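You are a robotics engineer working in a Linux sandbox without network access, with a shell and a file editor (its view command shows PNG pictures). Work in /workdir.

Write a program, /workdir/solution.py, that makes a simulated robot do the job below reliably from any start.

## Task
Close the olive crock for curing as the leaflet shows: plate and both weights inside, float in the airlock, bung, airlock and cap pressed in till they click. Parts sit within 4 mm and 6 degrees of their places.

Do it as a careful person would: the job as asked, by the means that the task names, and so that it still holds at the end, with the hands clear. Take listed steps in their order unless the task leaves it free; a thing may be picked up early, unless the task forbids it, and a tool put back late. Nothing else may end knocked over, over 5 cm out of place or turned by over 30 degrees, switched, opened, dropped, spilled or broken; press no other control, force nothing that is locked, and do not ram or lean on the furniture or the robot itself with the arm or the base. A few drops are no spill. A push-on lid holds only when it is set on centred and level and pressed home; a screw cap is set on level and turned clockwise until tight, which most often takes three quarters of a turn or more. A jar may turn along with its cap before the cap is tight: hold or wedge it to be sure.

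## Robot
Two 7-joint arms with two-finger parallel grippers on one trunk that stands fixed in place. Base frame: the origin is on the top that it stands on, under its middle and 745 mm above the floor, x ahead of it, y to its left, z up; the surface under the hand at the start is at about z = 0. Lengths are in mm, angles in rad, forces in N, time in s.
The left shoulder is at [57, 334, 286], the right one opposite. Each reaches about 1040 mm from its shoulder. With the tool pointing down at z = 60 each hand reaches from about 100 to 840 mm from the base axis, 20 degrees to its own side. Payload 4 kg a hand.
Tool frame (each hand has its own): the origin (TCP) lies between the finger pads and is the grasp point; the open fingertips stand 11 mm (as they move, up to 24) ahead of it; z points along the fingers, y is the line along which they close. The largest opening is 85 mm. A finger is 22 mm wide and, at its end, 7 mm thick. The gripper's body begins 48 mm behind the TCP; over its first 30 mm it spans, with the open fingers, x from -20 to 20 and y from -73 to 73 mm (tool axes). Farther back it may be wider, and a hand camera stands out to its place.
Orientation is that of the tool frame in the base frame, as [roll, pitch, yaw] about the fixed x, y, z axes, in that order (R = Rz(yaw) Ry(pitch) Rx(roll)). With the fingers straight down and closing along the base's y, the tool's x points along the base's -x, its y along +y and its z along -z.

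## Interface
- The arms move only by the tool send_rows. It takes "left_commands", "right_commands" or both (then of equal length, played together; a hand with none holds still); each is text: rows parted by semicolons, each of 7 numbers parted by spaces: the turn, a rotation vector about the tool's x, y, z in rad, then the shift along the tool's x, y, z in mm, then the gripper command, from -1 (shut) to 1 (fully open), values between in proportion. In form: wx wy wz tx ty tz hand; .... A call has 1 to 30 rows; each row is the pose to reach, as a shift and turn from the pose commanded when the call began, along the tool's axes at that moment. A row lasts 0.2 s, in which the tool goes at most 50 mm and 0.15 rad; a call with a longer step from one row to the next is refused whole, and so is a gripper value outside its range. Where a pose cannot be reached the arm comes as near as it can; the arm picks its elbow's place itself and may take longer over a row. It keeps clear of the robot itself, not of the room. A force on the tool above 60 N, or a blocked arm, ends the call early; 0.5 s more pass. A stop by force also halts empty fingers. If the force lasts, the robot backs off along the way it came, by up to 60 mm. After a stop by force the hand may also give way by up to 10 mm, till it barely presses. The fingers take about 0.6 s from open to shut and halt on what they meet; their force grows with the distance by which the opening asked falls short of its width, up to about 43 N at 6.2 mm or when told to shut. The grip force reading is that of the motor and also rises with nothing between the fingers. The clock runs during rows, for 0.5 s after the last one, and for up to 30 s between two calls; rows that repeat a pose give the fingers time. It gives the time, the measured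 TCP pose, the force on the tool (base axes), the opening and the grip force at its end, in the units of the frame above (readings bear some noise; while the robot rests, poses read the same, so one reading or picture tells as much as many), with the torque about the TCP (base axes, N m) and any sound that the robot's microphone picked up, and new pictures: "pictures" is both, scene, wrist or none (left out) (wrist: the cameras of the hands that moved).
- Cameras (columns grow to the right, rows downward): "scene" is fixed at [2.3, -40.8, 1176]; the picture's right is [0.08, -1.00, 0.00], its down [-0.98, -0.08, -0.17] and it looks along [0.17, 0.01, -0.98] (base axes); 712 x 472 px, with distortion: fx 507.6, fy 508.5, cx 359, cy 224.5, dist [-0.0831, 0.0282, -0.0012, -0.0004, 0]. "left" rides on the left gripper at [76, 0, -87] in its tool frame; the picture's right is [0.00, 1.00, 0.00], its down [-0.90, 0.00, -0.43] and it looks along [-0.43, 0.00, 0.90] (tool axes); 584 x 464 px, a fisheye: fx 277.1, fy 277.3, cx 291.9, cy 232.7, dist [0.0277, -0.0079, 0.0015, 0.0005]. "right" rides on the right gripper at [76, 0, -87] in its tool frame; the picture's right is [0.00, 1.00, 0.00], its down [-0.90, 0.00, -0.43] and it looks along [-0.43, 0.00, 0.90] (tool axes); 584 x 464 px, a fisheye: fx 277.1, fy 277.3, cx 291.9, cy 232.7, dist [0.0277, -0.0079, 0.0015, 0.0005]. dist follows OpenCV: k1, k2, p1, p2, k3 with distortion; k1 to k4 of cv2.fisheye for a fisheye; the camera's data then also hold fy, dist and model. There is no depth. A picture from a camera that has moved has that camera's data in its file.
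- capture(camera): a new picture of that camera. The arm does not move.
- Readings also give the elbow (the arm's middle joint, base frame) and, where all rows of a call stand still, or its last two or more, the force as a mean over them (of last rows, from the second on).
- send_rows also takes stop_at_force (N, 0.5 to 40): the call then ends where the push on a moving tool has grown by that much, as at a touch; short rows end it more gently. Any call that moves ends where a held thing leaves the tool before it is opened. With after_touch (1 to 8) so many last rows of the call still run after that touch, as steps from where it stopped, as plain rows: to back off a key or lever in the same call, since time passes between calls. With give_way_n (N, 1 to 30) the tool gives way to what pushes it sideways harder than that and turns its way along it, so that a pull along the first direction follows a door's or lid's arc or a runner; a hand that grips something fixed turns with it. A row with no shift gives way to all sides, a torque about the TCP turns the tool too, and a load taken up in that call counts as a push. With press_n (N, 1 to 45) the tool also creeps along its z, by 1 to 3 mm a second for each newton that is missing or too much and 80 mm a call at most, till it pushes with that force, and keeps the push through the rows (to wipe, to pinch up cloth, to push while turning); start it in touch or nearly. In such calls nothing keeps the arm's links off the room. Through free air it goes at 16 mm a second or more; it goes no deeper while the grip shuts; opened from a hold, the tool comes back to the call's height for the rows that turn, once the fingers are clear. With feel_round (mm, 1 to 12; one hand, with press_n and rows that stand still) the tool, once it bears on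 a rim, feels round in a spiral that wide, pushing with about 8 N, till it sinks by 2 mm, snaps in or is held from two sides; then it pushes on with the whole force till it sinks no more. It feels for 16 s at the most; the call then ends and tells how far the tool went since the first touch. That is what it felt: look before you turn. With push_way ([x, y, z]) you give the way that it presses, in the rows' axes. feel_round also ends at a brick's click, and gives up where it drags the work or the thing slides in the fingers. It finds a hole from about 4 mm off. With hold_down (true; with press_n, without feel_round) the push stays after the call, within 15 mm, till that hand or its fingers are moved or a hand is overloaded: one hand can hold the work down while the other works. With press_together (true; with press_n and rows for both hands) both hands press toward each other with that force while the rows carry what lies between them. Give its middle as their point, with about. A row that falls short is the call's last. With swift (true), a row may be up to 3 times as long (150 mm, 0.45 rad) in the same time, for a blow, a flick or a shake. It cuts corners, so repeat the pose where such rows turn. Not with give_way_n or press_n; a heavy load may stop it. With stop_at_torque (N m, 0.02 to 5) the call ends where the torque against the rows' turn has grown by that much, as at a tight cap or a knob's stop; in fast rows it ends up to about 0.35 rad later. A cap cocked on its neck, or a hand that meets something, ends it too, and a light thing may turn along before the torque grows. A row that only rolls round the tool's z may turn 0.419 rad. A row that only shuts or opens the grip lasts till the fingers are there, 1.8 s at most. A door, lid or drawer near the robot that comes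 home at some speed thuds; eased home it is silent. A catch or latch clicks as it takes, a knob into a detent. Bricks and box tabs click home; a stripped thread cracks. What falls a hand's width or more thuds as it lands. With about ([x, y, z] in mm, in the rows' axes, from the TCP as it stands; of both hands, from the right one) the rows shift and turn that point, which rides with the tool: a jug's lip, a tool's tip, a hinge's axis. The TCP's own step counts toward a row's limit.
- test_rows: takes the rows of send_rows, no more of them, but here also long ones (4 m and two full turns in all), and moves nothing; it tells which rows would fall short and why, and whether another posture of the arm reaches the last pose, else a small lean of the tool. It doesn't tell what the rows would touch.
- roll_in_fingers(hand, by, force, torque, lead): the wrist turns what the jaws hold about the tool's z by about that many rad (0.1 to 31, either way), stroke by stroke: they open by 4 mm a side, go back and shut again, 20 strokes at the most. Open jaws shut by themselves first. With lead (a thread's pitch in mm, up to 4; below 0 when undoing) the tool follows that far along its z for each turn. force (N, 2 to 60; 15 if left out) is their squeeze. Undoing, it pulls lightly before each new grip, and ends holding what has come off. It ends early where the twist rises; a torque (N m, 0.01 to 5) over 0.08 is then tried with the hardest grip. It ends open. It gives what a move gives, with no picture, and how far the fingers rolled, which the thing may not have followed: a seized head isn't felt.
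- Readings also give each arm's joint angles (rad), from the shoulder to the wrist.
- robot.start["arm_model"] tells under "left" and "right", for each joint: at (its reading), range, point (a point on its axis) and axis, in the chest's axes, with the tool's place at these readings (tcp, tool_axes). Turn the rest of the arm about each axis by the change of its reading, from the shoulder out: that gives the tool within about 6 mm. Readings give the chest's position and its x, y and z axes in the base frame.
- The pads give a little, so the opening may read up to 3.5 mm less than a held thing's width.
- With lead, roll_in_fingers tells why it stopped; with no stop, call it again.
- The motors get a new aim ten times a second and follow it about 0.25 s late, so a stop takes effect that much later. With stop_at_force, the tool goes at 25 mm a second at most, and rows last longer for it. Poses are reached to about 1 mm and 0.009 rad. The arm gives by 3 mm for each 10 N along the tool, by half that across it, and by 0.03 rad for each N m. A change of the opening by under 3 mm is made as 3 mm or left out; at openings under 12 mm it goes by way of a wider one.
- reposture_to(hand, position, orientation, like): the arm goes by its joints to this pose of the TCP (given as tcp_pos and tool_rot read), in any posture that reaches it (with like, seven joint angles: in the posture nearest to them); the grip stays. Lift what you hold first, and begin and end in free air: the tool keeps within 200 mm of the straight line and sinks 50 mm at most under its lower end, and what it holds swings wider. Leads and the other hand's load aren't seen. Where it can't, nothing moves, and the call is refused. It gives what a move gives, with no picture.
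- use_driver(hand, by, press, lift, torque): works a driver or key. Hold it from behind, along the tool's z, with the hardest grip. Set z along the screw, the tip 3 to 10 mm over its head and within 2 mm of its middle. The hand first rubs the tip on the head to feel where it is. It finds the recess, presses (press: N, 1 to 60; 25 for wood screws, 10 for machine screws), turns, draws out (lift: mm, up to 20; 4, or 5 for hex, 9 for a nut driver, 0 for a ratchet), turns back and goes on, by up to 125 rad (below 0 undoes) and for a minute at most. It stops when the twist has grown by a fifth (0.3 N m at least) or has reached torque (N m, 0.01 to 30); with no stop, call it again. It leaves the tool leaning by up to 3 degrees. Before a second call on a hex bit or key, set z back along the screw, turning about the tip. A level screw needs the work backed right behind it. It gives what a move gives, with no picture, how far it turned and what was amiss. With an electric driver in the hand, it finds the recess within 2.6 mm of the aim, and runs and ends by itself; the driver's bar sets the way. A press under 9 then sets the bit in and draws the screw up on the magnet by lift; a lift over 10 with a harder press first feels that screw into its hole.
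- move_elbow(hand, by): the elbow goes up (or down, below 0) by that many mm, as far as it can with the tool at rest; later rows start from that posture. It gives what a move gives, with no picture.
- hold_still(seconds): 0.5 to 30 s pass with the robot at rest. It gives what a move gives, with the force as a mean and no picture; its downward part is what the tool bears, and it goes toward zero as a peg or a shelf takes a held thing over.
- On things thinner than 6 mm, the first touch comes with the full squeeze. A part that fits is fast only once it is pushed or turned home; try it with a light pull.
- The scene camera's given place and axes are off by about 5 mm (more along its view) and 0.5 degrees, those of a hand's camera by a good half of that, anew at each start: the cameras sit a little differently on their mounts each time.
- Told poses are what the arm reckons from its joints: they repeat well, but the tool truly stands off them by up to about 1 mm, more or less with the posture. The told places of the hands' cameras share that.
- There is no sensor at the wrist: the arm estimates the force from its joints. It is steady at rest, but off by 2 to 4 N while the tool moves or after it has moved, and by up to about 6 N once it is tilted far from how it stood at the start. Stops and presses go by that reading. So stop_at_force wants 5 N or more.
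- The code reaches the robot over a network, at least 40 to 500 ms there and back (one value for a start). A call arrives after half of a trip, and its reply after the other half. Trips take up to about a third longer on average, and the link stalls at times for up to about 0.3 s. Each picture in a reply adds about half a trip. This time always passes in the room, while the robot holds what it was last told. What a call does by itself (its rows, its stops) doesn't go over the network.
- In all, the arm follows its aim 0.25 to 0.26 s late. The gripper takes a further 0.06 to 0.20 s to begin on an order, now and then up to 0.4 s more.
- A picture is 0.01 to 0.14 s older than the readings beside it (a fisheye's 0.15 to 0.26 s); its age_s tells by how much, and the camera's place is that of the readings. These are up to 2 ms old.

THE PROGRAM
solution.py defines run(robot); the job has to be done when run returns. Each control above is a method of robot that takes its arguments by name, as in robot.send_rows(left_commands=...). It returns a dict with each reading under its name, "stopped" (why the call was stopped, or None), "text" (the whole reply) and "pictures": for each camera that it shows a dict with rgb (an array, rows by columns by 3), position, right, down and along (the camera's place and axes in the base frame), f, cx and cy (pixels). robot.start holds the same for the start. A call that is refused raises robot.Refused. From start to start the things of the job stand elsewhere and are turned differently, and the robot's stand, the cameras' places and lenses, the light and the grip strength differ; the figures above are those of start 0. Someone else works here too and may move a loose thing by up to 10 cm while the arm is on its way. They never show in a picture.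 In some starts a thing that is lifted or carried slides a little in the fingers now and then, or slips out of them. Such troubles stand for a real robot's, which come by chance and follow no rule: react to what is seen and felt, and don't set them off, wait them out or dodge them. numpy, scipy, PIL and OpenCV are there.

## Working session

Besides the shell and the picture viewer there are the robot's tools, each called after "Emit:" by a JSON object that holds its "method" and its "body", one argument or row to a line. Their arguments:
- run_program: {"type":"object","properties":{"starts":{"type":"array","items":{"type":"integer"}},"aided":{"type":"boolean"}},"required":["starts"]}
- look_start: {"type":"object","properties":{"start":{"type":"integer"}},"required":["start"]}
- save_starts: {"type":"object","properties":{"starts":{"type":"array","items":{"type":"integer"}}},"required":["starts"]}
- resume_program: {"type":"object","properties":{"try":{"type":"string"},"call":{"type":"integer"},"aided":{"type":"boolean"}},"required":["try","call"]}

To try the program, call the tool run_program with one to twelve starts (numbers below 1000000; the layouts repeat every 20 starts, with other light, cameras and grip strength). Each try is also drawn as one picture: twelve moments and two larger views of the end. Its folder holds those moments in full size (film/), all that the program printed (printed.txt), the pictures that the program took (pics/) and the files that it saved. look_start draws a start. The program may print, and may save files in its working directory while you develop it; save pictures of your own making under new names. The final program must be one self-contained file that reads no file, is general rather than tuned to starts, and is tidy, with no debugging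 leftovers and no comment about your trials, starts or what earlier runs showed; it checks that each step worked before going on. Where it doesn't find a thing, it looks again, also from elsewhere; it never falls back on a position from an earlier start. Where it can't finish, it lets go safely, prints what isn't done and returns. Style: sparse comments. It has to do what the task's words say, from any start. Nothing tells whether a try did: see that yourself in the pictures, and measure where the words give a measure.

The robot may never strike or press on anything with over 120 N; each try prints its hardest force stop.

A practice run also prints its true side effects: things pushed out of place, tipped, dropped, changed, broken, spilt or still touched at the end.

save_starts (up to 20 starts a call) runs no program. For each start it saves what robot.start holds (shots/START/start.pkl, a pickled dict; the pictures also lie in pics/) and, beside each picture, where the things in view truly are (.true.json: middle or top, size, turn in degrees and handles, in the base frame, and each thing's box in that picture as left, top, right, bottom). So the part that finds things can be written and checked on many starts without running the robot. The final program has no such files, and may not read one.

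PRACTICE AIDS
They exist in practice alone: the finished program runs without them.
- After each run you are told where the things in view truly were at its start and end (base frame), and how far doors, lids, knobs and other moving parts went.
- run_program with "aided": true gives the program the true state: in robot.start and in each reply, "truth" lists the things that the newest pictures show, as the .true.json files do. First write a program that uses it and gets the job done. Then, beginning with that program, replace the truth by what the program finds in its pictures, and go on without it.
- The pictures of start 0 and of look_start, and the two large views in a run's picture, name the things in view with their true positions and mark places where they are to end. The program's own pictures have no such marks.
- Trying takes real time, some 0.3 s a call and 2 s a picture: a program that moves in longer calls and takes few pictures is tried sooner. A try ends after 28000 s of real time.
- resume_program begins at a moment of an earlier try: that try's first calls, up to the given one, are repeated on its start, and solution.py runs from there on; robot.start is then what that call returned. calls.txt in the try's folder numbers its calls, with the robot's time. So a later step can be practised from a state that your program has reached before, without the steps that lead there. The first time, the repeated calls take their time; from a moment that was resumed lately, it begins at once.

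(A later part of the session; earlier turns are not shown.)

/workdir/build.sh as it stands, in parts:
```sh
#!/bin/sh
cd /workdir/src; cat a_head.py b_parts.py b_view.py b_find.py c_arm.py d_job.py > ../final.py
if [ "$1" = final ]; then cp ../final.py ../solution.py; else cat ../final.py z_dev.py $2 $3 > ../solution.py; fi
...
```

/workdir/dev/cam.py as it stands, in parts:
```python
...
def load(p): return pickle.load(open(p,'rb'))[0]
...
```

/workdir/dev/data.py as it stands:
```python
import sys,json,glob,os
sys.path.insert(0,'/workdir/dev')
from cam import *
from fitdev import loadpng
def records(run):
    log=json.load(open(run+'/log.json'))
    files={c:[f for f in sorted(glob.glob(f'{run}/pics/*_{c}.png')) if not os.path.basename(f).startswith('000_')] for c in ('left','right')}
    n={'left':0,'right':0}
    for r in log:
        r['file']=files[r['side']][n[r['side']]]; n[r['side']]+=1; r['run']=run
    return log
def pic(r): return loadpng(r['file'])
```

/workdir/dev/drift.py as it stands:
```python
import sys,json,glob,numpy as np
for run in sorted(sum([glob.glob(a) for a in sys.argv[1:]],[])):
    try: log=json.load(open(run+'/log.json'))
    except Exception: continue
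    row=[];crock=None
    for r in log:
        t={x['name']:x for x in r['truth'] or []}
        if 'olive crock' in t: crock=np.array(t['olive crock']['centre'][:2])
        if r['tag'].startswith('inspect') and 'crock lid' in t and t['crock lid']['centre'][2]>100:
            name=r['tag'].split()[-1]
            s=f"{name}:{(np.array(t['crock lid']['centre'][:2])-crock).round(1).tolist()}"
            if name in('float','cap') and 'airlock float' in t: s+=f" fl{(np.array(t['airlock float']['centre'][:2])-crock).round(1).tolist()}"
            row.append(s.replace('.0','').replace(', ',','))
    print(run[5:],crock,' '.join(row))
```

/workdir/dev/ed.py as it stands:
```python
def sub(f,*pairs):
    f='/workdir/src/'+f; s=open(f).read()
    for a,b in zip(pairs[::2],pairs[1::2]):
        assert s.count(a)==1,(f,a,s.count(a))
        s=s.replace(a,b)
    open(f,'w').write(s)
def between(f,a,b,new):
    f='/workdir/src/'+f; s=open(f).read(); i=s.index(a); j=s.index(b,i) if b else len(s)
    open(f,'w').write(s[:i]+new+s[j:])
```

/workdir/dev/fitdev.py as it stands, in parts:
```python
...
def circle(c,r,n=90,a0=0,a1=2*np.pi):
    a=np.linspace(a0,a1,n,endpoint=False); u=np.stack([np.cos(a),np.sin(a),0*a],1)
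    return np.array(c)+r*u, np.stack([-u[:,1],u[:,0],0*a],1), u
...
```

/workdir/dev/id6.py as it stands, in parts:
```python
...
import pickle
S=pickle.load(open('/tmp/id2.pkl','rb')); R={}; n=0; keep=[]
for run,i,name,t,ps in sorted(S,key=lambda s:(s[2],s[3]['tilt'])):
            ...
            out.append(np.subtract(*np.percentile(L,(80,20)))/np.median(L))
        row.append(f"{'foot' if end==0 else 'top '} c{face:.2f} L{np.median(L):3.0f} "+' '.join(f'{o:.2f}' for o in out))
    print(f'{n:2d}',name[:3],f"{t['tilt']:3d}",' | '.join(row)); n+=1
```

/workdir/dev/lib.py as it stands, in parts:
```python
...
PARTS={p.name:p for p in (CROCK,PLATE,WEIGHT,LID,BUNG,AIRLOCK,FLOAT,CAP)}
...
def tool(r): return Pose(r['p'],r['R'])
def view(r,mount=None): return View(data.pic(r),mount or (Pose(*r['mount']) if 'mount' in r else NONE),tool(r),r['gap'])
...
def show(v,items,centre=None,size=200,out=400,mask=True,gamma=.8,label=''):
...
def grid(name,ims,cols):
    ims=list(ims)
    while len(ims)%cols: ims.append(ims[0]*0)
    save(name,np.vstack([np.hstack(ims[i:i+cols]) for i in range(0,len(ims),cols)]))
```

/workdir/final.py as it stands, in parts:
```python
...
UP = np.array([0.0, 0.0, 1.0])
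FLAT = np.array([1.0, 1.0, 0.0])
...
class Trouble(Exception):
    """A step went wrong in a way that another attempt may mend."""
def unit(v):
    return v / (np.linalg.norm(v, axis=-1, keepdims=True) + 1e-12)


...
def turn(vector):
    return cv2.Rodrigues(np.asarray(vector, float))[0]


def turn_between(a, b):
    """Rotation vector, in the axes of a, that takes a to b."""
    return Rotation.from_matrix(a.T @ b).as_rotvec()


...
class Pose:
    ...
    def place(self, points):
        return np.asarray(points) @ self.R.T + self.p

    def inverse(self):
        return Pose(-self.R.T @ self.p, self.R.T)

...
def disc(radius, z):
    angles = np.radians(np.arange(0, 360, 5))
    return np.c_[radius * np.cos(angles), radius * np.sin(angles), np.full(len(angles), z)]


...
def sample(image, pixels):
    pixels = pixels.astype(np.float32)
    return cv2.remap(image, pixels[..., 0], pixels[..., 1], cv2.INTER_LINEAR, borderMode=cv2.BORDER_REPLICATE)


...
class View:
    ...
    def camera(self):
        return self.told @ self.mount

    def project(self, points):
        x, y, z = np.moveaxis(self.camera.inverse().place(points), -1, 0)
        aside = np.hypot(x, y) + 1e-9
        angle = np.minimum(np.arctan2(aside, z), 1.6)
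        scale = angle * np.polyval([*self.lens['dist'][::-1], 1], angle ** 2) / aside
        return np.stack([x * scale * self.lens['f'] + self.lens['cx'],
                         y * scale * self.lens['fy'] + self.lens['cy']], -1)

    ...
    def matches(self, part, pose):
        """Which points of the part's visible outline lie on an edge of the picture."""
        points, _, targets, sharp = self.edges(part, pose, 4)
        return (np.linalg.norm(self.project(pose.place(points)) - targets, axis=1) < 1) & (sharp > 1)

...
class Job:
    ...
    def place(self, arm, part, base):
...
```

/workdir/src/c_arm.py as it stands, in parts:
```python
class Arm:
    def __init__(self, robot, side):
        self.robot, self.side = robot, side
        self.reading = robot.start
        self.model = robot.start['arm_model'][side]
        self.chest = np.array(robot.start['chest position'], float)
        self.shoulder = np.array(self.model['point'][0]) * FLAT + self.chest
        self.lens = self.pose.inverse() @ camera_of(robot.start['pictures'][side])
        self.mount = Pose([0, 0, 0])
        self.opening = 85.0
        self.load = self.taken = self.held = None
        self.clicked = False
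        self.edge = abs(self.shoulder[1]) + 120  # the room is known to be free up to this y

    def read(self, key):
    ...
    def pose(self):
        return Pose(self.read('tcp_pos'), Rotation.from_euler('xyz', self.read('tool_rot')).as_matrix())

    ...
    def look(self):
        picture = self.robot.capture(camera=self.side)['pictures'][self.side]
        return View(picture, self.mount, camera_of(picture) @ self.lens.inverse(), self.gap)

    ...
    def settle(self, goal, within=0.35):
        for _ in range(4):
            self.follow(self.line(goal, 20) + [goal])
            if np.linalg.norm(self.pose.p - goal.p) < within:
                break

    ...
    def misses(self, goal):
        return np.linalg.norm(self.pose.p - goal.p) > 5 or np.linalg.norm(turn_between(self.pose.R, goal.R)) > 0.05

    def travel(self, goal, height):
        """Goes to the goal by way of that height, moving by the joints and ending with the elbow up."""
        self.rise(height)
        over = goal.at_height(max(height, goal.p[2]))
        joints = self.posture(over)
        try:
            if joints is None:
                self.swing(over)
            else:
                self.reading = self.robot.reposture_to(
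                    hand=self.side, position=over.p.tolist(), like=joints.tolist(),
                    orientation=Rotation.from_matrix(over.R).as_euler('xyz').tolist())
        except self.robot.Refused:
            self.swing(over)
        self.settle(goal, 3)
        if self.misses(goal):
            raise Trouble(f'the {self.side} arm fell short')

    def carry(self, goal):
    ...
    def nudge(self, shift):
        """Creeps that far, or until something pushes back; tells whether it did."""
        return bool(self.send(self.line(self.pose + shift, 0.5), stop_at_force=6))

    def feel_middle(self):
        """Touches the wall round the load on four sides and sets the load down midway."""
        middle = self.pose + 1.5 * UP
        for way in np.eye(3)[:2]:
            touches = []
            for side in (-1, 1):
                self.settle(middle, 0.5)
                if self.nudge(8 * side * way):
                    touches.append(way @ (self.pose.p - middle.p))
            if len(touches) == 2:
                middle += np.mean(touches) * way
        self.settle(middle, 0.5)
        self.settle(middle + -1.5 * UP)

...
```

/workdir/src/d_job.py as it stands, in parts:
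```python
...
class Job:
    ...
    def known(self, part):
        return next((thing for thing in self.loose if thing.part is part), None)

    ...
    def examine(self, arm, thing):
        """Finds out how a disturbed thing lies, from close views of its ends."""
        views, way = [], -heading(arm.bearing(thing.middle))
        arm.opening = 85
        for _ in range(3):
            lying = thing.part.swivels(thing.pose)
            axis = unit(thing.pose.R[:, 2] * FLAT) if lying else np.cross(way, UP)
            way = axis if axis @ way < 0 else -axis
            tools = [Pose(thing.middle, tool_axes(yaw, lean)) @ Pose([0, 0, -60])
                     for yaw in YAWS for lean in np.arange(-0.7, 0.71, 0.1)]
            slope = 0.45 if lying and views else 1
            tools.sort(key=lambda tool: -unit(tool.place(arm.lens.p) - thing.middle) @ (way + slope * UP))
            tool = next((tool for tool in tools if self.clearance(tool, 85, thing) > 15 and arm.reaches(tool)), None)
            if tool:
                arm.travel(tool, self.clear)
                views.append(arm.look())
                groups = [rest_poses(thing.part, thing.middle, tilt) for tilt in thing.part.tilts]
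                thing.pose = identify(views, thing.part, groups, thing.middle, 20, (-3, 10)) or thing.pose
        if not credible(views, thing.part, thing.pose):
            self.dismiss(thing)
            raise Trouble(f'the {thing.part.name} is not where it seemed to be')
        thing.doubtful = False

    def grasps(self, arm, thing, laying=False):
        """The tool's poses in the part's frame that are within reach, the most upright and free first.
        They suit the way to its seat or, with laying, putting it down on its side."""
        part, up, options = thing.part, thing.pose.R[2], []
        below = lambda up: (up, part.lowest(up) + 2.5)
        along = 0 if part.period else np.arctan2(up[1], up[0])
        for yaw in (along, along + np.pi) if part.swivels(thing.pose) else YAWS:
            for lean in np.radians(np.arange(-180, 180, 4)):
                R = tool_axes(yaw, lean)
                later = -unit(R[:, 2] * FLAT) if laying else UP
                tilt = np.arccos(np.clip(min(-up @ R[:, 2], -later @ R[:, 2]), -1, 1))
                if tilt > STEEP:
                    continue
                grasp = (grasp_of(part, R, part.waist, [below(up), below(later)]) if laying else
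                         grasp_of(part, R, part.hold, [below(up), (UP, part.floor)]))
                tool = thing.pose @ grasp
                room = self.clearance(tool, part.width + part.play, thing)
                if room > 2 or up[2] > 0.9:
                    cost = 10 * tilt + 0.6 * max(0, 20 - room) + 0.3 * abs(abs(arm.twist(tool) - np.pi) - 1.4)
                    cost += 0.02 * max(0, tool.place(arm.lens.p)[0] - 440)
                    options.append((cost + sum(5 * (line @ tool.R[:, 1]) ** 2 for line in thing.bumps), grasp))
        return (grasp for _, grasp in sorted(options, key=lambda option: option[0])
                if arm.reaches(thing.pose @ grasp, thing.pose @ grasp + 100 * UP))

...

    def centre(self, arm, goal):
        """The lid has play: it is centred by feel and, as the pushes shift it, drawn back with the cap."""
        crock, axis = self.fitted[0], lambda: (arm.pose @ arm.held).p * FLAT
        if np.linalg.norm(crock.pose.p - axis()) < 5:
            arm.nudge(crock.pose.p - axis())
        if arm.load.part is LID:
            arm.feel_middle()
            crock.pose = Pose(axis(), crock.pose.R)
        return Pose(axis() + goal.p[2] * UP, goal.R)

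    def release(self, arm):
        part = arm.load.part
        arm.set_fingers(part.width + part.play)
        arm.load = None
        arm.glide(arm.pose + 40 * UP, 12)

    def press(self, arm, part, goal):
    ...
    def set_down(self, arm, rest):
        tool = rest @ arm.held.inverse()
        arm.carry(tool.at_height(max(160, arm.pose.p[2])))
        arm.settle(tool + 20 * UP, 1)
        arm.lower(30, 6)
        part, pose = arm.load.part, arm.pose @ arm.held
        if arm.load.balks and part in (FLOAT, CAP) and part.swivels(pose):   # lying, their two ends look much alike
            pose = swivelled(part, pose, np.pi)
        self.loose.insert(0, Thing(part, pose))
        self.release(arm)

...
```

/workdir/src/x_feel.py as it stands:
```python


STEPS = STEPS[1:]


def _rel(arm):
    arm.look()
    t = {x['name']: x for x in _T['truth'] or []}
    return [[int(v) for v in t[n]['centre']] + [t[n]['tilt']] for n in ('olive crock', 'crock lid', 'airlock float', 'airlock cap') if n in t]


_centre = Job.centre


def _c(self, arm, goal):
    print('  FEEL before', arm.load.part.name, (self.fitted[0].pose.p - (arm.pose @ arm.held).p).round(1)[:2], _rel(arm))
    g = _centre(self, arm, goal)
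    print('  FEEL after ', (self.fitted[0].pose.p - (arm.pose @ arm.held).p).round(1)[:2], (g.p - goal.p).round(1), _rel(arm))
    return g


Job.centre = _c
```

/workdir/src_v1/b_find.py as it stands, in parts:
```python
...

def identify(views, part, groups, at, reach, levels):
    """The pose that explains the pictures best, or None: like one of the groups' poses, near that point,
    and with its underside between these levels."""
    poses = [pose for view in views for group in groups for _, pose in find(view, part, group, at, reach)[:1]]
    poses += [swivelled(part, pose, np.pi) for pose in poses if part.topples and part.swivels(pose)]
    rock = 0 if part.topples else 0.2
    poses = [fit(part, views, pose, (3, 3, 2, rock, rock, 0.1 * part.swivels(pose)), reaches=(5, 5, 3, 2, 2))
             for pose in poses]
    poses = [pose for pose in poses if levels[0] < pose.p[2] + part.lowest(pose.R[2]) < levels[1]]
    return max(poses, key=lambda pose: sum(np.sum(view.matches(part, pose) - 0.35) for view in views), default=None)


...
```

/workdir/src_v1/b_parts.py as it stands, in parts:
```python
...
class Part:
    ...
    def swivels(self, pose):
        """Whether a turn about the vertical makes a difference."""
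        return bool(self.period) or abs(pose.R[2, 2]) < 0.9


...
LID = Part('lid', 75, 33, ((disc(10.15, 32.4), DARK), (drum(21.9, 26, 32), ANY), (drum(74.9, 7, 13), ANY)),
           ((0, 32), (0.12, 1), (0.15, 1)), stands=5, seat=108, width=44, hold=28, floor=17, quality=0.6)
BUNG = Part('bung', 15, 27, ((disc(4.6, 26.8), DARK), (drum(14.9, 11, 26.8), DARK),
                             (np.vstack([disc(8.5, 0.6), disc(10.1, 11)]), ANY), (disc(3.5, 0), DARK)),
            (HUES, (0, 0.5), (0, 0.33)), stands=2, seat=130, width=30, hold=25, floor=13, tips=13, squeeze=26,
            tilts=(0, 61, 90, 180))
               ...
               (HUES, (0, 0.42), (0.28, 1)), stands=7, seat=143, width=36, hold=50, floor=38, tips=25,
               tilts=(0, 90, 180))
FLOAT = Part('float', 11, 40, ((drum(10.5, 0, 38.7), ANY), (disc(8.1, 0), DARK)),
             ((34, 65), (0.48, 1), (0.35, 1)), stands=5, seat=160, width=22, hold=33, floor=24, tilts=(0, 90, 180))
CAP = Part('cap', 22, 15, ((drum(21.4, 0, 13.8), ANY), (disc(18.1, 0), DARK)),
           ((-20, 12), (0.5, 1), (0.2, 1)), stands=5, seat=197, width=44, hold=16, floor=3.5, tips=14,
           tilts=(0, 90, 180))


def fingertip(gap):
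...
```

```bash
cd /workdir/dev && cat > id7.py <<'E'
from lib import *
import pickle
S=pickle.load(open('/tmp/id2.pkl','rb')); R={}; n=0; ims=[]
for run,i,name,t,ps in sorted(S,key=lambda s:(s[2],s[3]['tilt'])):
    if name not in('float','cap') or not ps or t['tilt']==75: continue
    rs=R.setdefault(run,data.records(run)); views=[view(r) for r in rs[i:i+3]]; part=PARTS[name]
    ps=[Pose(*p) for p in ps]; best=max(ps,key=lambda p:sum(np.sum(v.matches(part,p)-.35) for v in views))
    row=[]
    for v in views:
        eye=best.inverse().place(v.camera.p); end=0 if eye[2]<0 else part.height
        out=[]
        for f in (.75,.82):
            pts=np.vstack([disc(part.radius*f*s,end) for s in np.sqrt(np.linspace(.05,1,6))])
            px=v.project(best.place(pts))
            L=sample(v.lab,px[None])[0,:,0]; A=np.c_[pts[:,:2],np.ones(len(pts))]
            res=L-A@np.linalg.lstsq(A,L,rcond=None)[0]
            out.append(np.subtract(*np.percentile(res,(85,15)))/(np.median(L)+10))
        row.append(f"{'foot' if end==0 else 'top '} "+' '.join(f'{o:.2f}' for o in out))
        if n in (6,20,21,23):
            c=np.array(t['centre'],float); d=np.linalg.norm(v.camera.p-c); sz=277*60/d
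            im=show(v,[],centre=v.project(c),size=sz,out=230,gamma=.6,label=f"{n}")
            for q in (px[-72::4]-v.project(c))*230/sz+114.5: cv2.circle(im,(int(q[0]),int(q[1])),1,(0,0,255),-1)
            ims.append(im)
    print(f'{n:2d}',name[:3],f"{t['tilt']:3d}",' | '.join(row)); n+=1
grid('id7',ims,6)
E
python3 id7.py
```

```text
 0 cap   0 top  0.02 0.02 | top  0.04 0.04 | top  0.02 0.02
 1 cap   0 top  0.03 0.03 | top  0.03 0.03 | top  0.03 0.03
 2 cap   0 top  0.01 0.01 | top  0.02 0.02 | top  0.01 0.01
 3 cap   0 top  0.03 0.04 | top  0.02 0.02 | top  0.03 0.04
 4 cap   0 top  0.04 0.04 | top  0.01 0.02 | top  0.03 0.04
 5 cap   0 top  0.02 0.02 | top  0.02 0.02 | top  0.02 0.03
 6 cap  93 foot 0.26 0.30 | top  0.07 0.08 | foot 0.25 0.27
 7 cap  93 top  0.03 0.05 | foot 0.38 0.38 | top  0.04 0.05
 8 cap  93 top  0.03 0.04 | foot 0.33 0.36 | top  0.04 0.04
 9 cap  93 top  0.09 0.11 | foot 0.27 0.33 | top  0.09 0.12
10 cap 180 foot 0.41 0.44 | foot 0.26 0.31 | foot 0.40 0.42
11 flo   0 foot 0.09 0.15 | foot 0.07 0.08 | foot 0.09 0.15
12 flo   0 foot 0.11 0.16 | foot 0.03 0.06 | foot 0.09 0.14
13 flo   0 foot 0.02 0.02 | foot 0.02 0.06 | foot 0.02 0.03
14 flo   0 top  0.04 0.13 | top  0.02 0.04 | top  0.04 0.14
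15 flo   0 foot 0.14 0.19 | foot 0.02 0.06 | foot 0.08 0.15
16 flo   0 foot 0.11 0.18 | foot 0.03 0.07 | foot 0.05 0.12
17 flo   0 foot 0.03 0.05 | foot 0.02 0.05 | foot 0.03 0.05
18 flo   0 foot 0.07 0.13 | foot 0.02 0.04 | foot 0.08 0.14
19 flo   0 foot 0.09 0.13 | foot 0.03 0.04 | foot 0.08 0.13
20 flo  89 top  0.07 0.10 | foot 0.11 0.18 | top  0.10 0.12
21 flo  89 foot 0.05 0.08 | top  0.17 0.38 | foot 0.06 0.10
22 flo  89 foot 0.05 0.09 | top  0.63 0.90 | foot 0.04 0.10
23 flo  89 top  0.04 0.10 | foot 0.15 0.17 | top  0.05 0.12
24 flo  89 foot 0.25 0.38 | top  0.03 0.07 | foot 0.52 0.65
25 flo  90 top  0.09 0.13 | foot 0.28 0.46 | top  0.12 0.25
26 flo 180 foot 0.59 1.03 | foot 0.44 0.66 | foot 0.58 0.93
27 flo 180 foot 0.98 1.40 | foot 0.24 0.45 | foot 1.00 1.40
```

View /workdir/view/id7.png

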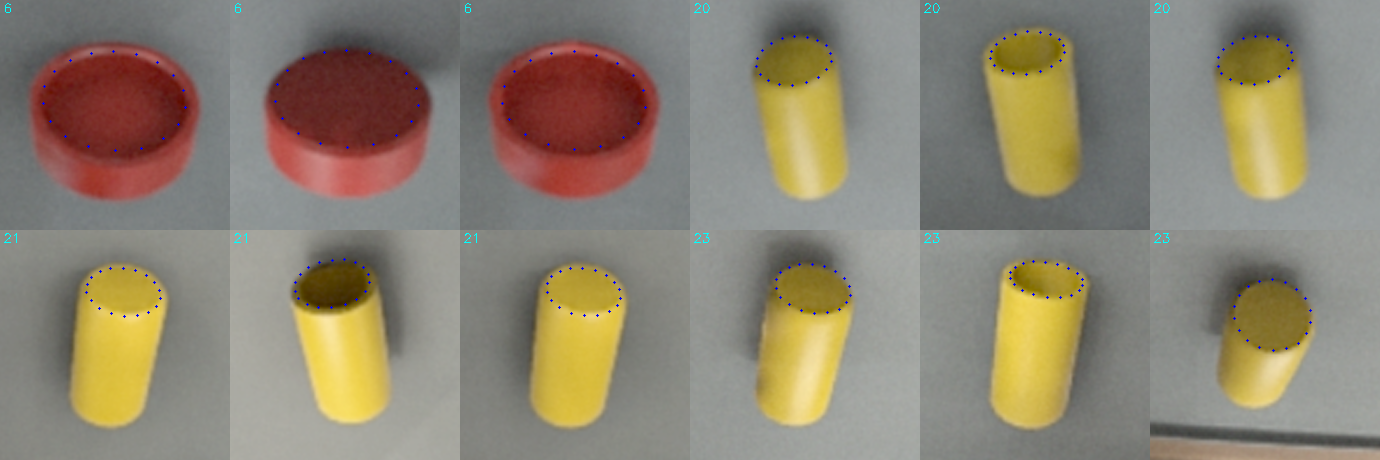

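```bash
cd /workdir/dev && python3 - <<'E'
from ed import *
sub('b_find.py','''def identify(views''','''def righted(views, part, pose):
    """A cup's outline is the same both ways up; its mouth is the end that is less evenly lit."""
    ends = {0: [], part.height: []}
    for view in views:
        facing = unit(view.camera.p - part.middle(pose)) @ pose.R[:, 2]
        if abs(facing) > 0.5:
            end = part.height * (facing > 0)
            points = np.vstack([disc(0.75 * part.radius * share ** 0.5, end) for share in np.linspace(0.05, 1, 6)])
            light, plane = sample(view.lab, view.project(pose.place(points))[None])[0, :, 0], points * FLAT + UP
            mottle = light - plane @ np.linalg.lstsq(plane, light, rcond=None)[0]
            ends[end].append(np.ptp(np.percentile(mottle, (15, 85))) / (np.median(light) + 10))
    foot, top = (np.mean(unevenness or 0.18) for unevenness in ends.values())
    return pose if foot >= top else pose @ Pose(part.height * UP, turn([0, np.pi, 0]))


def identify(views''',
'''    return max(poses, key=lambda pose: sum(np.sum(view.matches(part, pose) - 0.35) for view in views), default=None)
''','''    best = max(poses, key=lambda pose: sum(np.sum(view.matches(part, pose) - 0.35) for view in views), default=None)
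    return righted(views, part, best) if best and part in CUPS else best
''')
sub('b_parts.py','''           tilts=(0, 90, 180))


def fingertip''' if False else '''tips=14,
           tilts=(0, 90, 180))
''','''tips=14,
           tilts=(0, 90, 180))
CUPS = FLOAT, CAP
''')
sub('c_arm.py','''        self.clicked = False
        self.edge''','''        self.clicked = False
        self.missed = []  # orientations in which the arm has fallen short
        self.edge''',
'''        if self.misses(goal):
            raise Trouble(f'the {self.side} arm fell short')''','''        if self.misses(goal):
            self.missed.append(goal.R)
            raise Trouble(f'the {self.side} arm fell short')''',
'''    def feel_middle(self):
        """Touches the wall round the load on four sides and sets the load down midway."""
        middle = self.pose + 1.5 * UP
''','''    def feel_middle(self, guess):
        """Touches the wall round the load on four sides and sets the load down midway."""
        middle = guess + 1.5 * UP
''')
sub('d_job.py','''                arm.travel(tool, self.clear)
                views.append(arm.look())
''','''                with suppress(Trouble):     # a picture from nearby will do
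                    arm.travel(tool, self.clear)
                views.append(arm.look())
''','''                    options.append((cost + sum(5 *''','''                    cost += sum(5 * (np.linalg.norm(turn_between(missed, tool.R)) < 0.5) for missed in arm.missed)
                    options.append((cost + sum(5 *''',
'''part in (FLOAT, CAP) and part.swivels(pose):   # lying, their two ends look much alike''','''part in CUPS and part.swivels(pose):   # its two ends may have been mixed up''')
between('d_job.py','    def centre(self','    def release(self','''    def centre(self, arm, goal):
        """The lid has play: it is centred by feel and, as the pushes shift it, drawn back with the cap."""
        crock, axis = self.fitted[0], lambda: (arm.pose @ arm.held).p * FLAT
        central, drift = arm.pose + (crock.pose.p - axis()), goal.p * FLAT - crock.pose.p
        if arm.load.part is LID:
            arm.feel_middle(central)
            crock.pose = Pose(axis(), crock.pose.R)
        elif 1 < np.linalg.norm(drift) < 5:
            arm.settle(arm.pose + 1.5 * UP, 0.5)
            arm.nudge((central.p - arm.pose.p) * FLAT - 1.5 * unit(drift))   # the cap has some play too
            arm.settle(central, 0.5)
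        else:
            return goal
        return Pose(crock.pose.p + goal.p[2] * UP, goal.R)

''')
E
cat > id8.py <<'E'
from lib import *
import pickle
S=pickle.load(open('/tmp/id2.pkl','rb')); R={}; n=0
for run,i,name,t,ps in sorted(S,key=lambda s:(s[2],s[3]['tilt'])):
    if name not in('float','cap') or not ps: continue
    rs=R.setdefault(run,data.records(run)); views=[view(r) for r in rs[i:i+3]]; part=PARTS[name]
    ps=[Pose(*p) for p in ps]; best=max(ps,key=lambda p:sum(np.sum(v.matches(part,p)-.35) for v in views))
    p=righted(views,part,best)
    print(name[0],t['tilt'],f'{np.degrees(p.tilt):.0f}','FLIP' if p is not best else '',end='; ')
E
python3 id8.py; cd ..; cat >> src/x_feel.py <<'E'
_plan, _seen = Job.place, set()


def _doubt(self, arm, part, base):
    if part in (BUNG, FLOAT) and part not in _seen and self.known(part):
        _seen.add(part)
        self.known(part).doubtful = True
    return _plan(self, arm, part, base)


Job.place = _doubt
E
./build.sh dev x_feel.py && echo built
```

```text
c 0 0 ; c 0 0 ; c 0 0 ; c 0 0 ; c 0 0 ; c 0 0 ; c 93 90 ; c 93 90 ; c 93 90 ; c 93 90 ; c 180 180 ; f 0 0 FLIP; f 0 0 FLIP; f 0 0 FLIP; f 0 0 ; f 0 0 FLIP; f 0 0 FLIP; f 0 0 FLIP; f 0 0 FLIP; f 0 0 FLIP; f 75 90 ; f 75 90 ; f 75 90 ; f 75 90 ; f 89 90 ; f 89 90 FLIP; f 89 90 FLIP; f 89 90 ; f 89 90 ; f 90 90 ; f 180 180 ; f 180 180 ; built
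```

Emit:
{"method": "run_program", "body": {
  "starts": [73,53,104,66,77,62],
  "aided": true
}}

```text
start 73: the program ran to its end; ended at 572 s after 292 calls; force stops 0; side effects: none; picture: runs/039_start73/film.png
truly, at the start (base frame, mm): olive crock middle [341.0, -147.0, 58.0], turned -88.0 degrees; pressing plate middle [271.0, 269.0, 24.0], turned -63.0 degrees; half-moon weight middle [222.0, 128.0, 22.0], turned -93.0 degrees; half-moon weight middle [330.0, 122.0, 22.0], turned 87.0 degrees; crock lid middle [295.0, -403.0, 22.0], turned -90.0 degrees; airlock float middle [293.0, -553.0, 25.0], turned -90.0 degrees; rubber bung middle [222.0, -540.0, 19.0], turned 21.0 degrees; airlock body middle [390.0, -558.0, 38.0], turned -90.0 degrees; airlock cap middle [405.0, -470.0, 13.0], turned -90.0 degrees; olive crock leaflet middle [564.0, -115.0, 133.0], turned -90.0 degrees; airlock tray middle [305.0, -458.0, 11.0], turned -90.0 degrees; grooved pillar middle [246.0, -563.0, -110.0], turned -90.0 degrees; folded teal t-shirt middle [455.0, -456.0, -148.0], turned -91.0 degrees
truly, at the end (base frame, mm): olive crock middle [341.0, -148.0, 58.0], turned -88.0 degrees; pressing plate middle [271.0, 269.0, 24.0], turned -63.0 degrees; half-moon weight middle [222.0, 128.0, 22.0], turned -93.0 degrees; half-moon weight middle [330.0, 122.0, 22.0], turned 87.0 degrees; crock lid middle [340.0, -147.0, 125.0], turned -38.0 degrees; airlock float middle [340.0, -148.0, 180.0], turned -10.0 degrees; rubber bung middle [340.0, -147.0, 144.0], turned 104.0 degrees; airlock body middle [340.0, -147.0, 174.0], turned -23.0 degrees; airlock cap middle [340.0, -147.0, 204.0], turned -39.0 degrees; balcony door left sash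 middle [239.0, 491.0, 362.0], slid to 0.0 (shut 0.0, open 600.0); airlock tray middle [302.0, -460.0, 11.0], turned -89.0 degrees; weights tray middle [287.0, 196.0, 6.0], turned -93.0 degrees
truly, parts that move: balcony door left sash slides from 0 (shut) to 600 (open) mm: 0 at the start, 0 to 0 on the way, 0 at the end
Trying again: the cap is not where it was

start 53: the program ran to its end; ended at 870 s after 356 calls; force stops 0; side effects: none; picture: runs/039_start53/film.png
truly, at the start (base frame, mm): olive crock middle [341.0, -147.0, 58.0], turned -88.0 degrees; pressing plate middle [271.0, 270.0, 24.0], turned -63.0 degrees; half-moon weight middle [222.0, 128.0, 22.0], turned -93.0 degrees; half-moon weight middle [330.0, 122.0, 22.0], turned 87.0 degrees; crock lid middle [295.0, -403.0, 22.0], turned -90.0 degrees; airlock float middle [293.0, -553.0, 25.0], turned -90.0 degrees; rubber bung middle [222.0, -540.0, 19.0], turned 21.0 degrees; airlock body middle [390.0, -558.0, 38.0], turned -90.0 degrees; airlock cap middle [405.0, -470.0, 13.0], turned -90.0 degrees; olive crock leaflet middle [564.0, -115.0, 133.0], turned -90.0 degrees; airlock tray middle [305.0, -458.0, 11.0], turned -90.0 degrees
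truly, at the end (base frame, mm): olive crock middle [342.0, -147.0, 58.0], turned -88.0 degrees; pressing plate middle [271.0, 270.0, 24.0], turned -63.0 degrees; half-moon weight middle [222.0, 128.0, 22.0], turned -93.0 degrees; half-moon weight middle [330.0, 122.0, 22.0], turned 87.0 degrees; crock lid middle [341.0, -145.0, 125.0], turned -43.0 degrees; airlock float middle [293.0, -553.0, 25.0], turned -90.0 degrees; rubber bung middle [289.0, -69.0, 16.0], turned 164.0 degrees; airlock body middle [390.0, -558.0, 38.0], turned -90.0 degrees; airlock cap middle [405.0, -470.0, 13.0], turned -90.0 degrees; balcony door left sash middle [239.0, 491.0, 362.0], slid to 0.0 (shut 0.0, open 600.0); airlock tray middle [305.0, -458.0, 11.0], turned -90.0 degrees; weights tray middle [287.0, 197.0, 6.0], turned -93.0 degrees
truly, parts that move: balcony door left sash slides from 0 (shut) to 600 (open) mm: 0 at the start, 0 to 0 on the way, 0 at the end
 again: the bung is not where it seemed to be
Trying again: the bung is not where it seemed to be
Trying again: the bung is not where it seemed to be
Trying again: the bung is not where it seemed to be
Trying again: the bung is not where it seemed to be
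Trying again: the bung is not where it seemed to be
Trying again: the bung is not where it seemed to be
Trying again: the bung is not where it seemed to be
Trying again: the bung is not where it seemed to be
Not fitted: bung, airlock, float, cap

start 104: the program ran to its end; ended at 475 s after 296 calls; force stops 0; side effects: none; picture: runs/039_start104/film.png
truly, at the start (base frame, mm): olive crock middle [387.0, -52.0, 58.0], turned -86.0 degrees; pressing plate middle [323.0, 414.0, 24.0], turned -60.0 degrees; half-moon weight middle [282.0, 270.0, 22.0], turned -90.0 degrees; half-moon weight middle [390.0, 271.0, 22.0], turned 90.0 degrees; crock lid middle [345.0, -303.0, 22.0], turned -90.0 degrees; airlock float middle [343.0, -453.0, 25.0], turned -90.0 degrees; rubber bung middle [146.0, -301.0, 14.0], turned -164.0 degrees; airlock body middle [440.0, -458.0, 38.0], turned -90.0 degrees; airlock cap middle [455.0, -370.0, 13.0], turned -90.0 degrees; olive crock leaflet middle [612.0, -10.0, 133.0], turned -90.0 degrees; airlock tray middle [355.0, -358.0, 11.0], turned -90.0 degrees
truly, at the end (base frame, mm): olive crock middle [387.0, -52.0, 58.0], turned -86.0 degrees; pressing plate middle [323.0, 414.0, 24.0], turned -60.0 degrees; half-moon weight middle [282.0, 270.0, 22.0], turned -90.0 degrees; half-moon weight middle [390.0, 271.0, 22.0], turned 90.0 degrees; crock lid middle [386.0, -53.0, 125.0], turned -50.0 degrees; airlock float middle [387.0, -53.0, 180.0], turned -11.0 degrees; rubber bung middle [386.0, -53.0, 144.0], turned -93.0 degrees; airlock body middle [386.0, -53.0, 174.0], turned -35.0 degrees; airlock cap middle [386.0, -53.0, 204.0], turned -35.0 degrees; balcony door left sash middle [289.0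, 591.0, 362.0], slid to 0.0 (shut 0.0, open 600.0); weights tray middle [344.0, 342.0, 6.0], turned -90.0 degrees; airlock tray middle [355.0, -358.0, 11.0], turned -90.0 degrees
truly, parts that move: balcony door left sash slides from 0 (shut) to 600 (open) mm: 0 at the start, 0 to 0 on the way, 0 at the end
Trying again: the bung is not where it seemed to be

start 66: the program ran to its end; ended at 474 s after 301 calls; force stops 0; side effects: none; picture: runs/039_start66/film.png
truly, at the start (base frame, mm): olive crock middle [406.0, -73.0, 58.0], turned -100.0 degrees; pressing plate middle [316.0, 400.0, 24.0], turned -57.0 degrees; half-moon weight middle [283.0, 254.0, 22.0], turned -87.0 degrees; half-moon weight middle [391.0, 260.0, 22.0], turned 93.0 degrees; crock lid middle [345.0, -303.0, 22.0], turned -90.0 degrees; airlock float middle [343.0, -453.0, 25.0], turned -90.0 degrees; rubber bung middle [123.0, -193.0, 14.0], turned -119.0 degrees; airlock body middle [440.0, -458.0, 38.0], turned -90.0 degrees; airlock cap middle [455.0, -370.0, 13.0], turned -90.0 degrees; olive crock leaflet middle [605.0, -23.0, 133.0], turned -90.0 degrees; airlock tray middle [355.0, -358.0, 11.0], turned -90.0 degrees
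truly, at the end (base frame, mm): olive crock middle [406.0, -73.0, 58.0], turned -100.0 degrees; pressing plate middle [316.0, 400.0, 24.0], turned -57.0 degrees; half-moon weight middle [283.0, 254.0, 22.0], turned -87.0 degrees; half-moon weight middle [391.0, 260.0, 22.0], turned 93.0 degrees; crock lid middle [405.0, -71.0, 125.0], turned -54.0 degrees; airlock float middle [406.0, -70.0, 180.0], turned -26.0 degrees; rubber bung middle [405.0, -71.0, 144.0], turned -158.0 degrees; airlock body middle [405.0, -71.0, 174.0], turned -39.0 degrees; airlock cap middle [405.0, -71.0, 204.0], turned -72.0 degrees; balcony door left sash middle [289.0, 591.0, 362.0], slid to 0.0 (shut 0.0, open 600.0); weights tray middle [340.0, 329.0, 6.0], turned -87.0 degrees; airlock tray middle [355.0, -358.0, 11.0], turned -90.0 degrees
truly, parts that move: balcony door left sash slides from 0 (shut) to 600 (open) mm: 0 at the start, 0 to 0 on the way, 0 at the end

start 77: the program ran to its end; ended at 520 s after 278 calls; force stops 0; side effects: none; picture: runs/039_start77/film.png
truly, at the start (base frame, mm): olive crock middle [400.0, 126.0, 58.0], turned 77.0 degrees; pressing plate middle [307.0, 543.0, 24.0], turned -58.0 degrees; half-moon weight middle [270.0, 398.0, 22.0], turned -88.0 degrees; half-moon weight middle [378.0, 401.0, 22.0], turned 92.0 degrees; crock lid middle [345.0, -153.0, 22.0], turned -90.0 degrees; airlock float middle [343.0, -303.0, 25.0], turned -90.0 degrees; rubber bung middle [90.0, -110.0, 14.0], turned 43.0 degrees; airlock body middle [440.0, -308.0, 38.0], turned -90.0 degrees; airlock cap middle [455.0, -220.0, 13.0], turned -90.0 degrees; olive crock leaflet middle [605.0, 127.0, 133.0], turned -90.0 degrees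; airlock tray middle [355.0, -208.0, 11.0], turned -90.0 degrees; weights tray middle [329.0, 472.0, 6.0], turned -88.0 degrees
truly, at the end (base frame, mm): olive crock middle [400.0, 124.0, 58.0], turned 77.0 degrees; pressing plate middle [307.0, 543.0, 24.0], turned -58.0 degrees; half-moon weight middle [270.0, 398.0, 22.0], turned -88.0 degrees; half-moon weight middle [378.0, 401.0, 22.0], turned 92.0 degrees; crock lid middle [399.0, 124.0, 125.0], turned -67.0 degrees; airlock float middle [400.0, 124.0, 180.0], turned -48.0 degrees; rubber bung middle [399.0, 124.0, 144.0], turned 23.0 degrees; airlock body middle [399.0, 124.0, 174.0], turned -38.0 degrees; airlock cap middle [399.0, 124.0, 204.0], turned -52.0 degrees; balcony door left sash middle [289.0, 741.0, 362.0], slid to 0.0 (shut 0.0, open 600.0); weights tray middle [329.0, 472.0, 6.0], turned -88.0 degrees; airlock tray middle [355.0, -208.0, 11.0], turned -90.0 degrees
truly, parts that move: balcony door left sash slides from 0 (shut) to 600 (open) mm: 0 at the start, 0 to 0 on the way, 0 at the end

start 62: the program ran to its end; ended at 471 s after 275 calls; force stops 0; side effects: none; picture: runs/039_start62/film.png
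truly, at the start (base frame, mm): olive crock middle [384.0, -27.0, 58.0], turned -96.0 degrees; pressing plate middle [328.0, 342.0, 24.0], turned -63.0 degrees; half-moon weight middle [283.0, 174.0, 22.0], turned -129.0 degrees; half-moon weight middle [386.0, 194.0, 22.0], turned 87.0 degrees; crock lid middle [345.0, -353.0, 22.0], turned -90.0 degrees; airlock float middle [343.0, -503.0, 25.0], turned -90.0 degrees; rubber bung middle [198.0, -483.0, 14.0], turned -32.0 degrees; airlock body middle [440.0, -508.0, 38.0], turned -90.0 degrees; airlock cap middle [455.0, -420.0, 13.0], turned -90.0 degrees; olive crock leaflet middle [605.0, -73.0, 133.0], turned -90.0 degrees; airlock tray middle [355.0, -408.0, 11.0], turned -90.0 degrees
truly, at the end (base frame, mm): olive crock middle [384.0, -27.0, 58.0], turned -96.0 degrees; pressing plate middle [328.0, 342.0, 24.0], turned -63.0 degrees; half-moon weight middle [283.0, 174.0, 22.0], turned -129.0 degrees; half-moon weight middle [386.0, 194.0, 22.0], turned 87.0 degrees; crock lid middle [385.0, -29.0, 125.0], turned -47.0 degrees; airlock float middle [384.0, -30.0, 180.0], turned -16.0 degrees; rubber bung middle [385.0, -29.0, 144.0], turned 58.0 degrees; airlock body middle [385.0, -29.0, 174.0], turned -17.0 degrees; airlock cap middle [385.0, -29.0, 204.0], turned -30.0 degrees; balcony door left sash middle [289.0, 541.0, 362.0], slid to 0.0 (shut 0.0, open 600.0); weights tray middle [344.0, 269.0, 6.0], turned -93.0 degrees; airlock tray middle [355.0, -408.0, 11.0], turned -90.0 degrees
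truly, parts that move: balcony door left sash slides from 0 (shut) to 600 (open) mm: 0 at the start, 0 to 0 on the way, 0 at the end
```

```bash
cd /workdir && awk '/DONE lid/{n++} n>=1' runs/039_start53/out.txt | grep -v "find #" | cut -c1-210 | head -48; echo; awk '/DONE float/{n++} n>=1' runs/039_start73/out.txt | grep -v "find #" | cut -c1-200 | head -30
```

```text
 119.4 DONE lid off [1.0, 0.3, 0.0]
  identify 1 tilt 0 yaw 0 [0.85] [223.0, -539.0, 3.0] err=[0.8, 0.8, -1.7]
  identify 2 tilt 0 yaw 0 [0.81, 0.91] [222.0, -540.0, 4.0] err=[0.5, 0.2, -0.9]
  identify 3 tilt 0 yaw 0 [0.8, 0.91, 0.89] [222.0, -540.0, 4.0] err=[0.5, 0.3, -0.7]
 153.5 PLAN bung at [222.0, -540.0, 4.0] tilt 0 lean 0 relay False twist 4.58 room 32
   171.9 right {'stop_at_force': 10} p=[222.7, -540.2, 75.4] F=[-1.0, -0.1, 1.3] gap=52.5 
   175.2 right {'stop_at_force': 10} p=[222.4, -539.4, 41.0] F=[-1.7, 1.2, 1.1] gap=52.5 
   held [-0.4, 0.0, 36.0] gap 28.3 from [222.0, -540.3, 4.1] err=[-0.0, -0.3, -0.9]
   track #21 [-1.0, -0.3, 35.9] foot-seat 41.3 gap 28.3 err=[0.2, -0.0, -0.8]
   track #22 [-1.2, 0.1, 36.0] foot-seat 19.9 gap 29.6 err=[1.3, -0.5, -1.4]
   198.0 right {'stop_at_force': 7} p=[343.4, -145.9, 174.5] F=[0.9, -1.9, 1.2] gap=29.6 ["stopped in row 4 (right hand): the force on the tool changed by as much as was asked; the commanded pose now lies on th
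   track #23 [-0.4, 0.2, 35.1] foot-seat 9.4 gap 29.6 err=[1.1, 0.0, -0.1] TILT=2
   202.9 right {'press_n': 10, 'feel_round': 3} p=[342.2, -146.2, 167.2] F=[-1.3, -0.5, 1.5] gap=29.1 ['the right tool went since the first touch: [-1.2, -0.2, -7.0]', 'stopped in row 8 (right hand): it sank an
   track #24 [-0.2, 0.1, 33.5] foot-seat 3.7 gap 29.1 err=[0.4, 0.8, -0.4] TILT=14
   inserted True off [-1.2, 0.7, 3.7] foot-seat 3.7
   204.3 right  p=[342.2, -146.2, 167.1] F=[-1.1, 0.0, 0.4] gap=52.5 ['heard: thud']
   211.7 right {'stop_at_force': 6} p=[343.2, -147.3, 176.4] F=[-0.1, -0.6, 0.5] gap=12.5 
   213.9 right {'press_n': 15} p=[342.2, -148.5, 165.5] F=[-5.4, -3.1, 15.1] gap=12.5 
   216.0 right {'press_n': 25} p=[342.1, -148.3, 165.4] F=[-4.7, -3.7, 26.8] gap=12.7 
   218.2 right {'press_n': 35} p=[342.0, -148.2, 165.4] F=[-6.5, -5.1, 36.4] gap=12.7 
   220.3 right {'press_n': 45} p=[341.9, -148.1, 165.4] F=[-7.7, -5.5, 48.1] gap=13.3 
Trying again: the bung is not in its place
  identify 1 [([289.0, -69.0, 16.0], 33)]
  identify 2 [([289.0, -69.0, 16.0], 33)]
  identify 3 [([289.0, -69.0, 16.0], 33)]
Trying again: the bung is not where it seemed to be
  identify 1 [([289.0, -69.0, 16.0], 33)]
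  identify 2 [([289.0, -69.0, 16.0], 33)]
  identify 3 [([289.0, -69.0, 16.0], 33)]
Trying again: the bung is not where it seemed to be
  identify 1 [([289.0, -69.0, 16.0], 33)]
  identify 2 [([289.0, -69.0, 16.0], 33)]
  identify 3 [([289.0, -69.0, 16.0], 33)]
Trying again: the bung is not where it seemed to be
  identify 1 [([289.0, -69.0, 16.0], 33)]
  identify 2 [([289.0, -69.0, 16.0], 33)]
  identify 3 [([289.0, -69.0, 16.0], 33)]
Trying again: the bung is not where it seemed to be
  identify 1 [([289.0, -69.0, 16.0], 33)]
  identify 2 [([289.0, -69.0, 16.0], 33)]
  identify 3 [([289.0, -69.0, 16.0], 33)]
Trying again: the bung is not where it seemed to be
  identify 1 [([289.0, -69.0, 16.0], 33)]
  identify 2 [([289.0, -69.0, 16.0], 33)]
  identify 3 [([289.0, -69.0, 16.0], 33)]
Trying again: the bung is not where it seemed to be
  identify 1 [([289.0, -69.0, 16.0], 33)]
  identify 2 [([289.0, -69.0, 16.0], 33)]

 400.8 DONE float off [-0.4, -1.3, 0.0]
 400.8 PLAN cap at [407.0, -474.0, 2.0] tilt 0 lean 0 relay False twist 1.70 room 47
   414.1 right {'stop_at_force': 10} p=[403.9, -470.5, 63.6] F=[-0.1, -1.1, 2.0] gap=66.8 
Trying again: the cap is not where it was
  identify 1 tilt 0 yaw 0 [0.96] [412.0, -399.0, 5.0] err=[-0.7, -0.6, -0.0]
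  identify 2 tilt 0 yaw 0 [0.96, 0.92] [412.0, -399.0, 6.0] err=[-1.0, -1.3, 0.6]
  identify 3 tilt 0 yaw 0 [0.96, 0.88, 0.96] [412.0, -399.0, 6.0] err=[-0.8, -1.2, 0.6]
 467.3 PLAN cap at [412.0, -399.0, 6.0] tilt 0 lean 0 relay False twist 1.76 room 51
   482.5 right {'stop_at_force': 10} p=[412.2, -399.4, 64.3] F=[0.2, -0.1, 1.7] gap=66.5 
   486.7 right {'stop_at_force': 10} p=[412.7, -398.6, 29.9] F=[-0.1, -0.8, 1.8] gap=66.5 
   held [-0.3, 0.0, 29.0] gap 43.2 from [412.5, -399.4, 5.1] err=[-0.5, -1.4, 0.1]
   track #48 [-0.5, -0.9, 28.9] foot-seat 38.2 gap 43.2 err=[-0.1, -1.5, 0.5]
   track #49 [-0.7, -0.9, 29.0] foot-seat 16.5 gap 43.2 err=[-0.1, -1.0, -0.2]
   511.6 right {'stop_at_force': 7} p=[340.8, -151.8, 234.6] F=[-0.1, -0.2, 0.9] gap=42.8 ["stopped in row 2 (right hand): the force on the tool changed by as much as was asked; the commanded pose now
   track #50 [-0.5, -0.8, 28.8] foot-seat 8.8 gap 42.8 err=[0.7, -1.2, 0.1]
   530.1 right {'press_n': 10, 'feel_round': 3} p=[343.7, -147.6, 227.0] F=[-6.4, 1.4, 9.1] gap=42.8 ['the right tool went since the first touch: [2.6, 4.0, 0.0]']
   track #51 [-0.5, -0.7, 28.9] foot-seat 1.1 gap 42.8 err=[0.4, -1.6, 0.9]
   inserted True off [3.0, 3.9, 1.1] foot-seat 1.1
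  FEEL before cap [-4.  -0.6] [[341, -148, 58, 0], [343, -146, 125, 0], [343, -148, 180, 0], [343, -146, 205, 1]]
   538.7 right {'stop_at_force': 6} p=[341.0, -146.8, 229.1] F=[2.2, -2.4, 1.2] gap=42.8 
  FEEL after  [ 0.1 -0.6] [-1.   3.3  0. ] [[341, -148, 58, 0], [340, -147, 125, 0], [340, -148, 180, 0], [339, -147, 205, 0]]
   550.4 right {'stop_at_force': 6} p=[339.7, -147.8, 237.1] F=[-0.6, 0.7, 2.0] gap=14.5 ["stopped in row 4 (right hand): the force on the tool changed by as much as was asked; the commanded pose now 
   552.8 right {'press_n': 15} p=[339.8, -147.5, 236.8] F=[-3.0, -1.0, 15.1] gap=14.5 
   555.2 right {'press_n': 25} p=[339.2, -147.6, 235.8] F=[-4.3, -1.1, 26.2] gap=14.5 ['heard: snap']
 561.7 DONE cap off [-0.6, -0.0, 0.0]
```

```bash
cd /workdir && for r in 73 104 66 77 62; do echo == $r; grep -E "FEEL" runs/039_start$r/out.txt | cut -c1-150 | sed 's/, \[[0-9]*, -[0-9]*, 25, 0\].*//' ; grep -E "identify 3" runs/039_start$r/out.txt | cut -c1-120; done; python3 dev/drift.py 'runs/039*'
```

```text
== 73
  FEEL before lid [0.4 0.6] [[341, -147, 58, 0], [341, -150, 125, 0]
  FEEL after  [0. 0.] [-0.5  2.   0. ] [[341, -148, 58, 0], [341, -147, 125, 0]
  FEEL before cap [-4.  -0.6] [[341, -148, 58, 0], [343, -146, 125, 0], [343, -148, 180, 0], [343, -146, 205, 1]]
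  FEEL after  [ 0.1 -0.6] [-1.   3.3  0. ] [[341, -148, 58, 0], [340, -147, 125, 0], [340, -148, 180, 0], [339, -147, 205, 0]]
  identify 3 tilt 0 yaw 0 [0.82, 0.64, 0.82] [221.0, -541.0, 5.0] err=[-0.8, -0.7, -0.1]
  identify 3 tilt 0 yaw 0 [0.79, 0.64, 0.78] [292.0, -554.0, 4.0] err=[-1.5, -1.5, -1.2]
  identify 3 tilt 0 yaw 0 [0.96, 0.88, 0.96] [412.0, -399.0, 6.0] err=[-0.8, -1.2, 0.6]
== 104
  FEEL before lid [-0.7 -0.3] [[387, -52, 58, 0], [388, -52, 125, 0]
  FEEL after  [0. 0.] [-1.1 -0.1  0. ] [[387, -52, 58, 0], [386, -53, 125, 0]
  FEEL before cap [-1.1 -0. ] [[387, -52, 58, 0], [387, -53, 125, 0], [388, -53, 180, 0], [388, -53, 205, 0]]
  FEEL after  [ 0.3 -0.2] [-1.3  0.9  0. ] [[387, -52, 58, 0], [387, -53, 125, 0], [387, -53, 180, 0], [386, -53, 205, 0]]
  identify 3 [([150.0, -380.0, 14.0], 0)]
  identify 3 tilt 0 yaw 0 [0.82, 0.56, 0.78] [150.0, -380.0, -1.0] err=[0.1, -0.3, -0.7]
  identify 3 tilt 0 yaw 0 [0.91, 0.65, 0.68] [343.0, -454.0, 4.0] err=[0.4, -1.5, -0.7]
== 66
  FEEL before lid [-0.4 -0.8] [[406, -73, 58, 0], [406, -73, 125, 0]
  FEEL after  [0. 0.] [0.1 1.4 0. ] [[406, -73, 58, 0], [406, -73, 125, 0]
  FEEL before cap [-1.2  2.1] [[406, -73, 58, 0], [407, -74, 125, 0], [407, -73, 180, 0], [407, -73, 205, 0]]
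  FEEL after  [-0.  -0.1] [-1.8  2.4  0. ] [[406, -73, 58, 0], [406, -70, 125, 0], [406, -70, 180, 0], [406, -71, 205, 0]]
  identify 3 tilt 0 yaw 0 [0.8, 0.92, 0.76] [123.0, -193.0, 0.0] err=[0.1, 0.3, 0.1]
  identify 3 tilt 0 yaw 0 [0.72, 0.95, 0.65] [344.0, -453.0, 5.0] err=[0.9, 0.1, -0.1]
== 77
  FEEL before lid [ 0.2 -0.5] [[400, 126, 58, 0], [400, 124, 125, 0]
  FEEL after  [0. 0.] [-0.6  0.1  0. ] [[400, 124, 58, 0], [400, 124, 125, 0]
  FEEL before cap [-2.3  1.8] [[400, 124, 58, 0], [401, 122, 125, 0], [402, 122, 180, 0], [401, 123, 205, 1]]
  FEEL after  [-0.2 -0.1] [-1.7  1.5  0. ] [[400, 124, 58, 0], [399, 124, 125, 0], [401, 124, 180, 0], [399, 124, 205, 1]]
  identify 3 tilt 0 yaw 0 [0.82, 0.91, 0.83] [90.0, -110.0, 0.0] err=[-0.1, -0.4, 0.0]
  identify 3 tilt 0 yaw 0 [0.69, 0.67, 0.75] [343.0, -303.0, 5.0] err=[0.0, -0.2, -0.4]
== 62
  FEEL before lid [-0.6  0.4] [[384, -27, 58, 0], [385, -27, 125, 0]
  FEEL after  [0. 0.] [-1.3 -0.8  0. ] [[384, -27, 58, 0], [384, -27, 125, 0]
  FEEL before cap [-0.9 -0.5] [[384, -27, 58, 0], [385, -28, 125, 0], [385, -29, 180, 0], [385, -28, 205, 0]]
  FEEL after  [ 0.2 -0.1] [-1.  0.  0.] [[384, -27, 58, 0], [384, -29, 125, 0], [384, -30, 180, 0], [384, -29, 205, 0]]
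  identify 3 tilt 0 yaw 0 [0.69, 0.43, 0.73] [199.0, -484.0, 1.0] err=[0.0, -0.8, 0.7] TILT=3
  identify 3 tilt 0 yaw 0 [0.84, 0.61, 0.82] [344.0, -503.0, 4.0] err=[0.9, -0.2, -0.9]
039_start104 [387. -52.] lid:[-1,-1] bung:[1,-1] airlock:[0,-1] float:[0,-1] fl[1,-1] cap:[-1,-1] fl[0,-1]
039_start53 [ 342. -147.] lid:[1,-1] bung:[-1,2] bung:[-1,2]
039_start62 [384. -27.] lid:[0,0] bung:[0,-1] airlock:[1,-1] float:[1,-1] fl[1,-2] cap:[1,-2] fl[0,-3]
039_start66 [406. -73.] lid:[0,0] bung:[1,1] airlock:[1,-1] float:[1,-1] fl[1,0] cap:[-1,2] fl[0,3]
039_start73 [ 341. -148.] lid:[0,1] bung:[0,0] airlock:[0,-2] float:[0,-2] fl[0,-3] cap:[-1,1] fl[-1,0]
039_start77 [400. 124.] lid:[0,0] bung:[1,-2] airlock:[1,-2] float:[1,-2] fl[2,-2] cap:[-1,0] fl[0,0]
```

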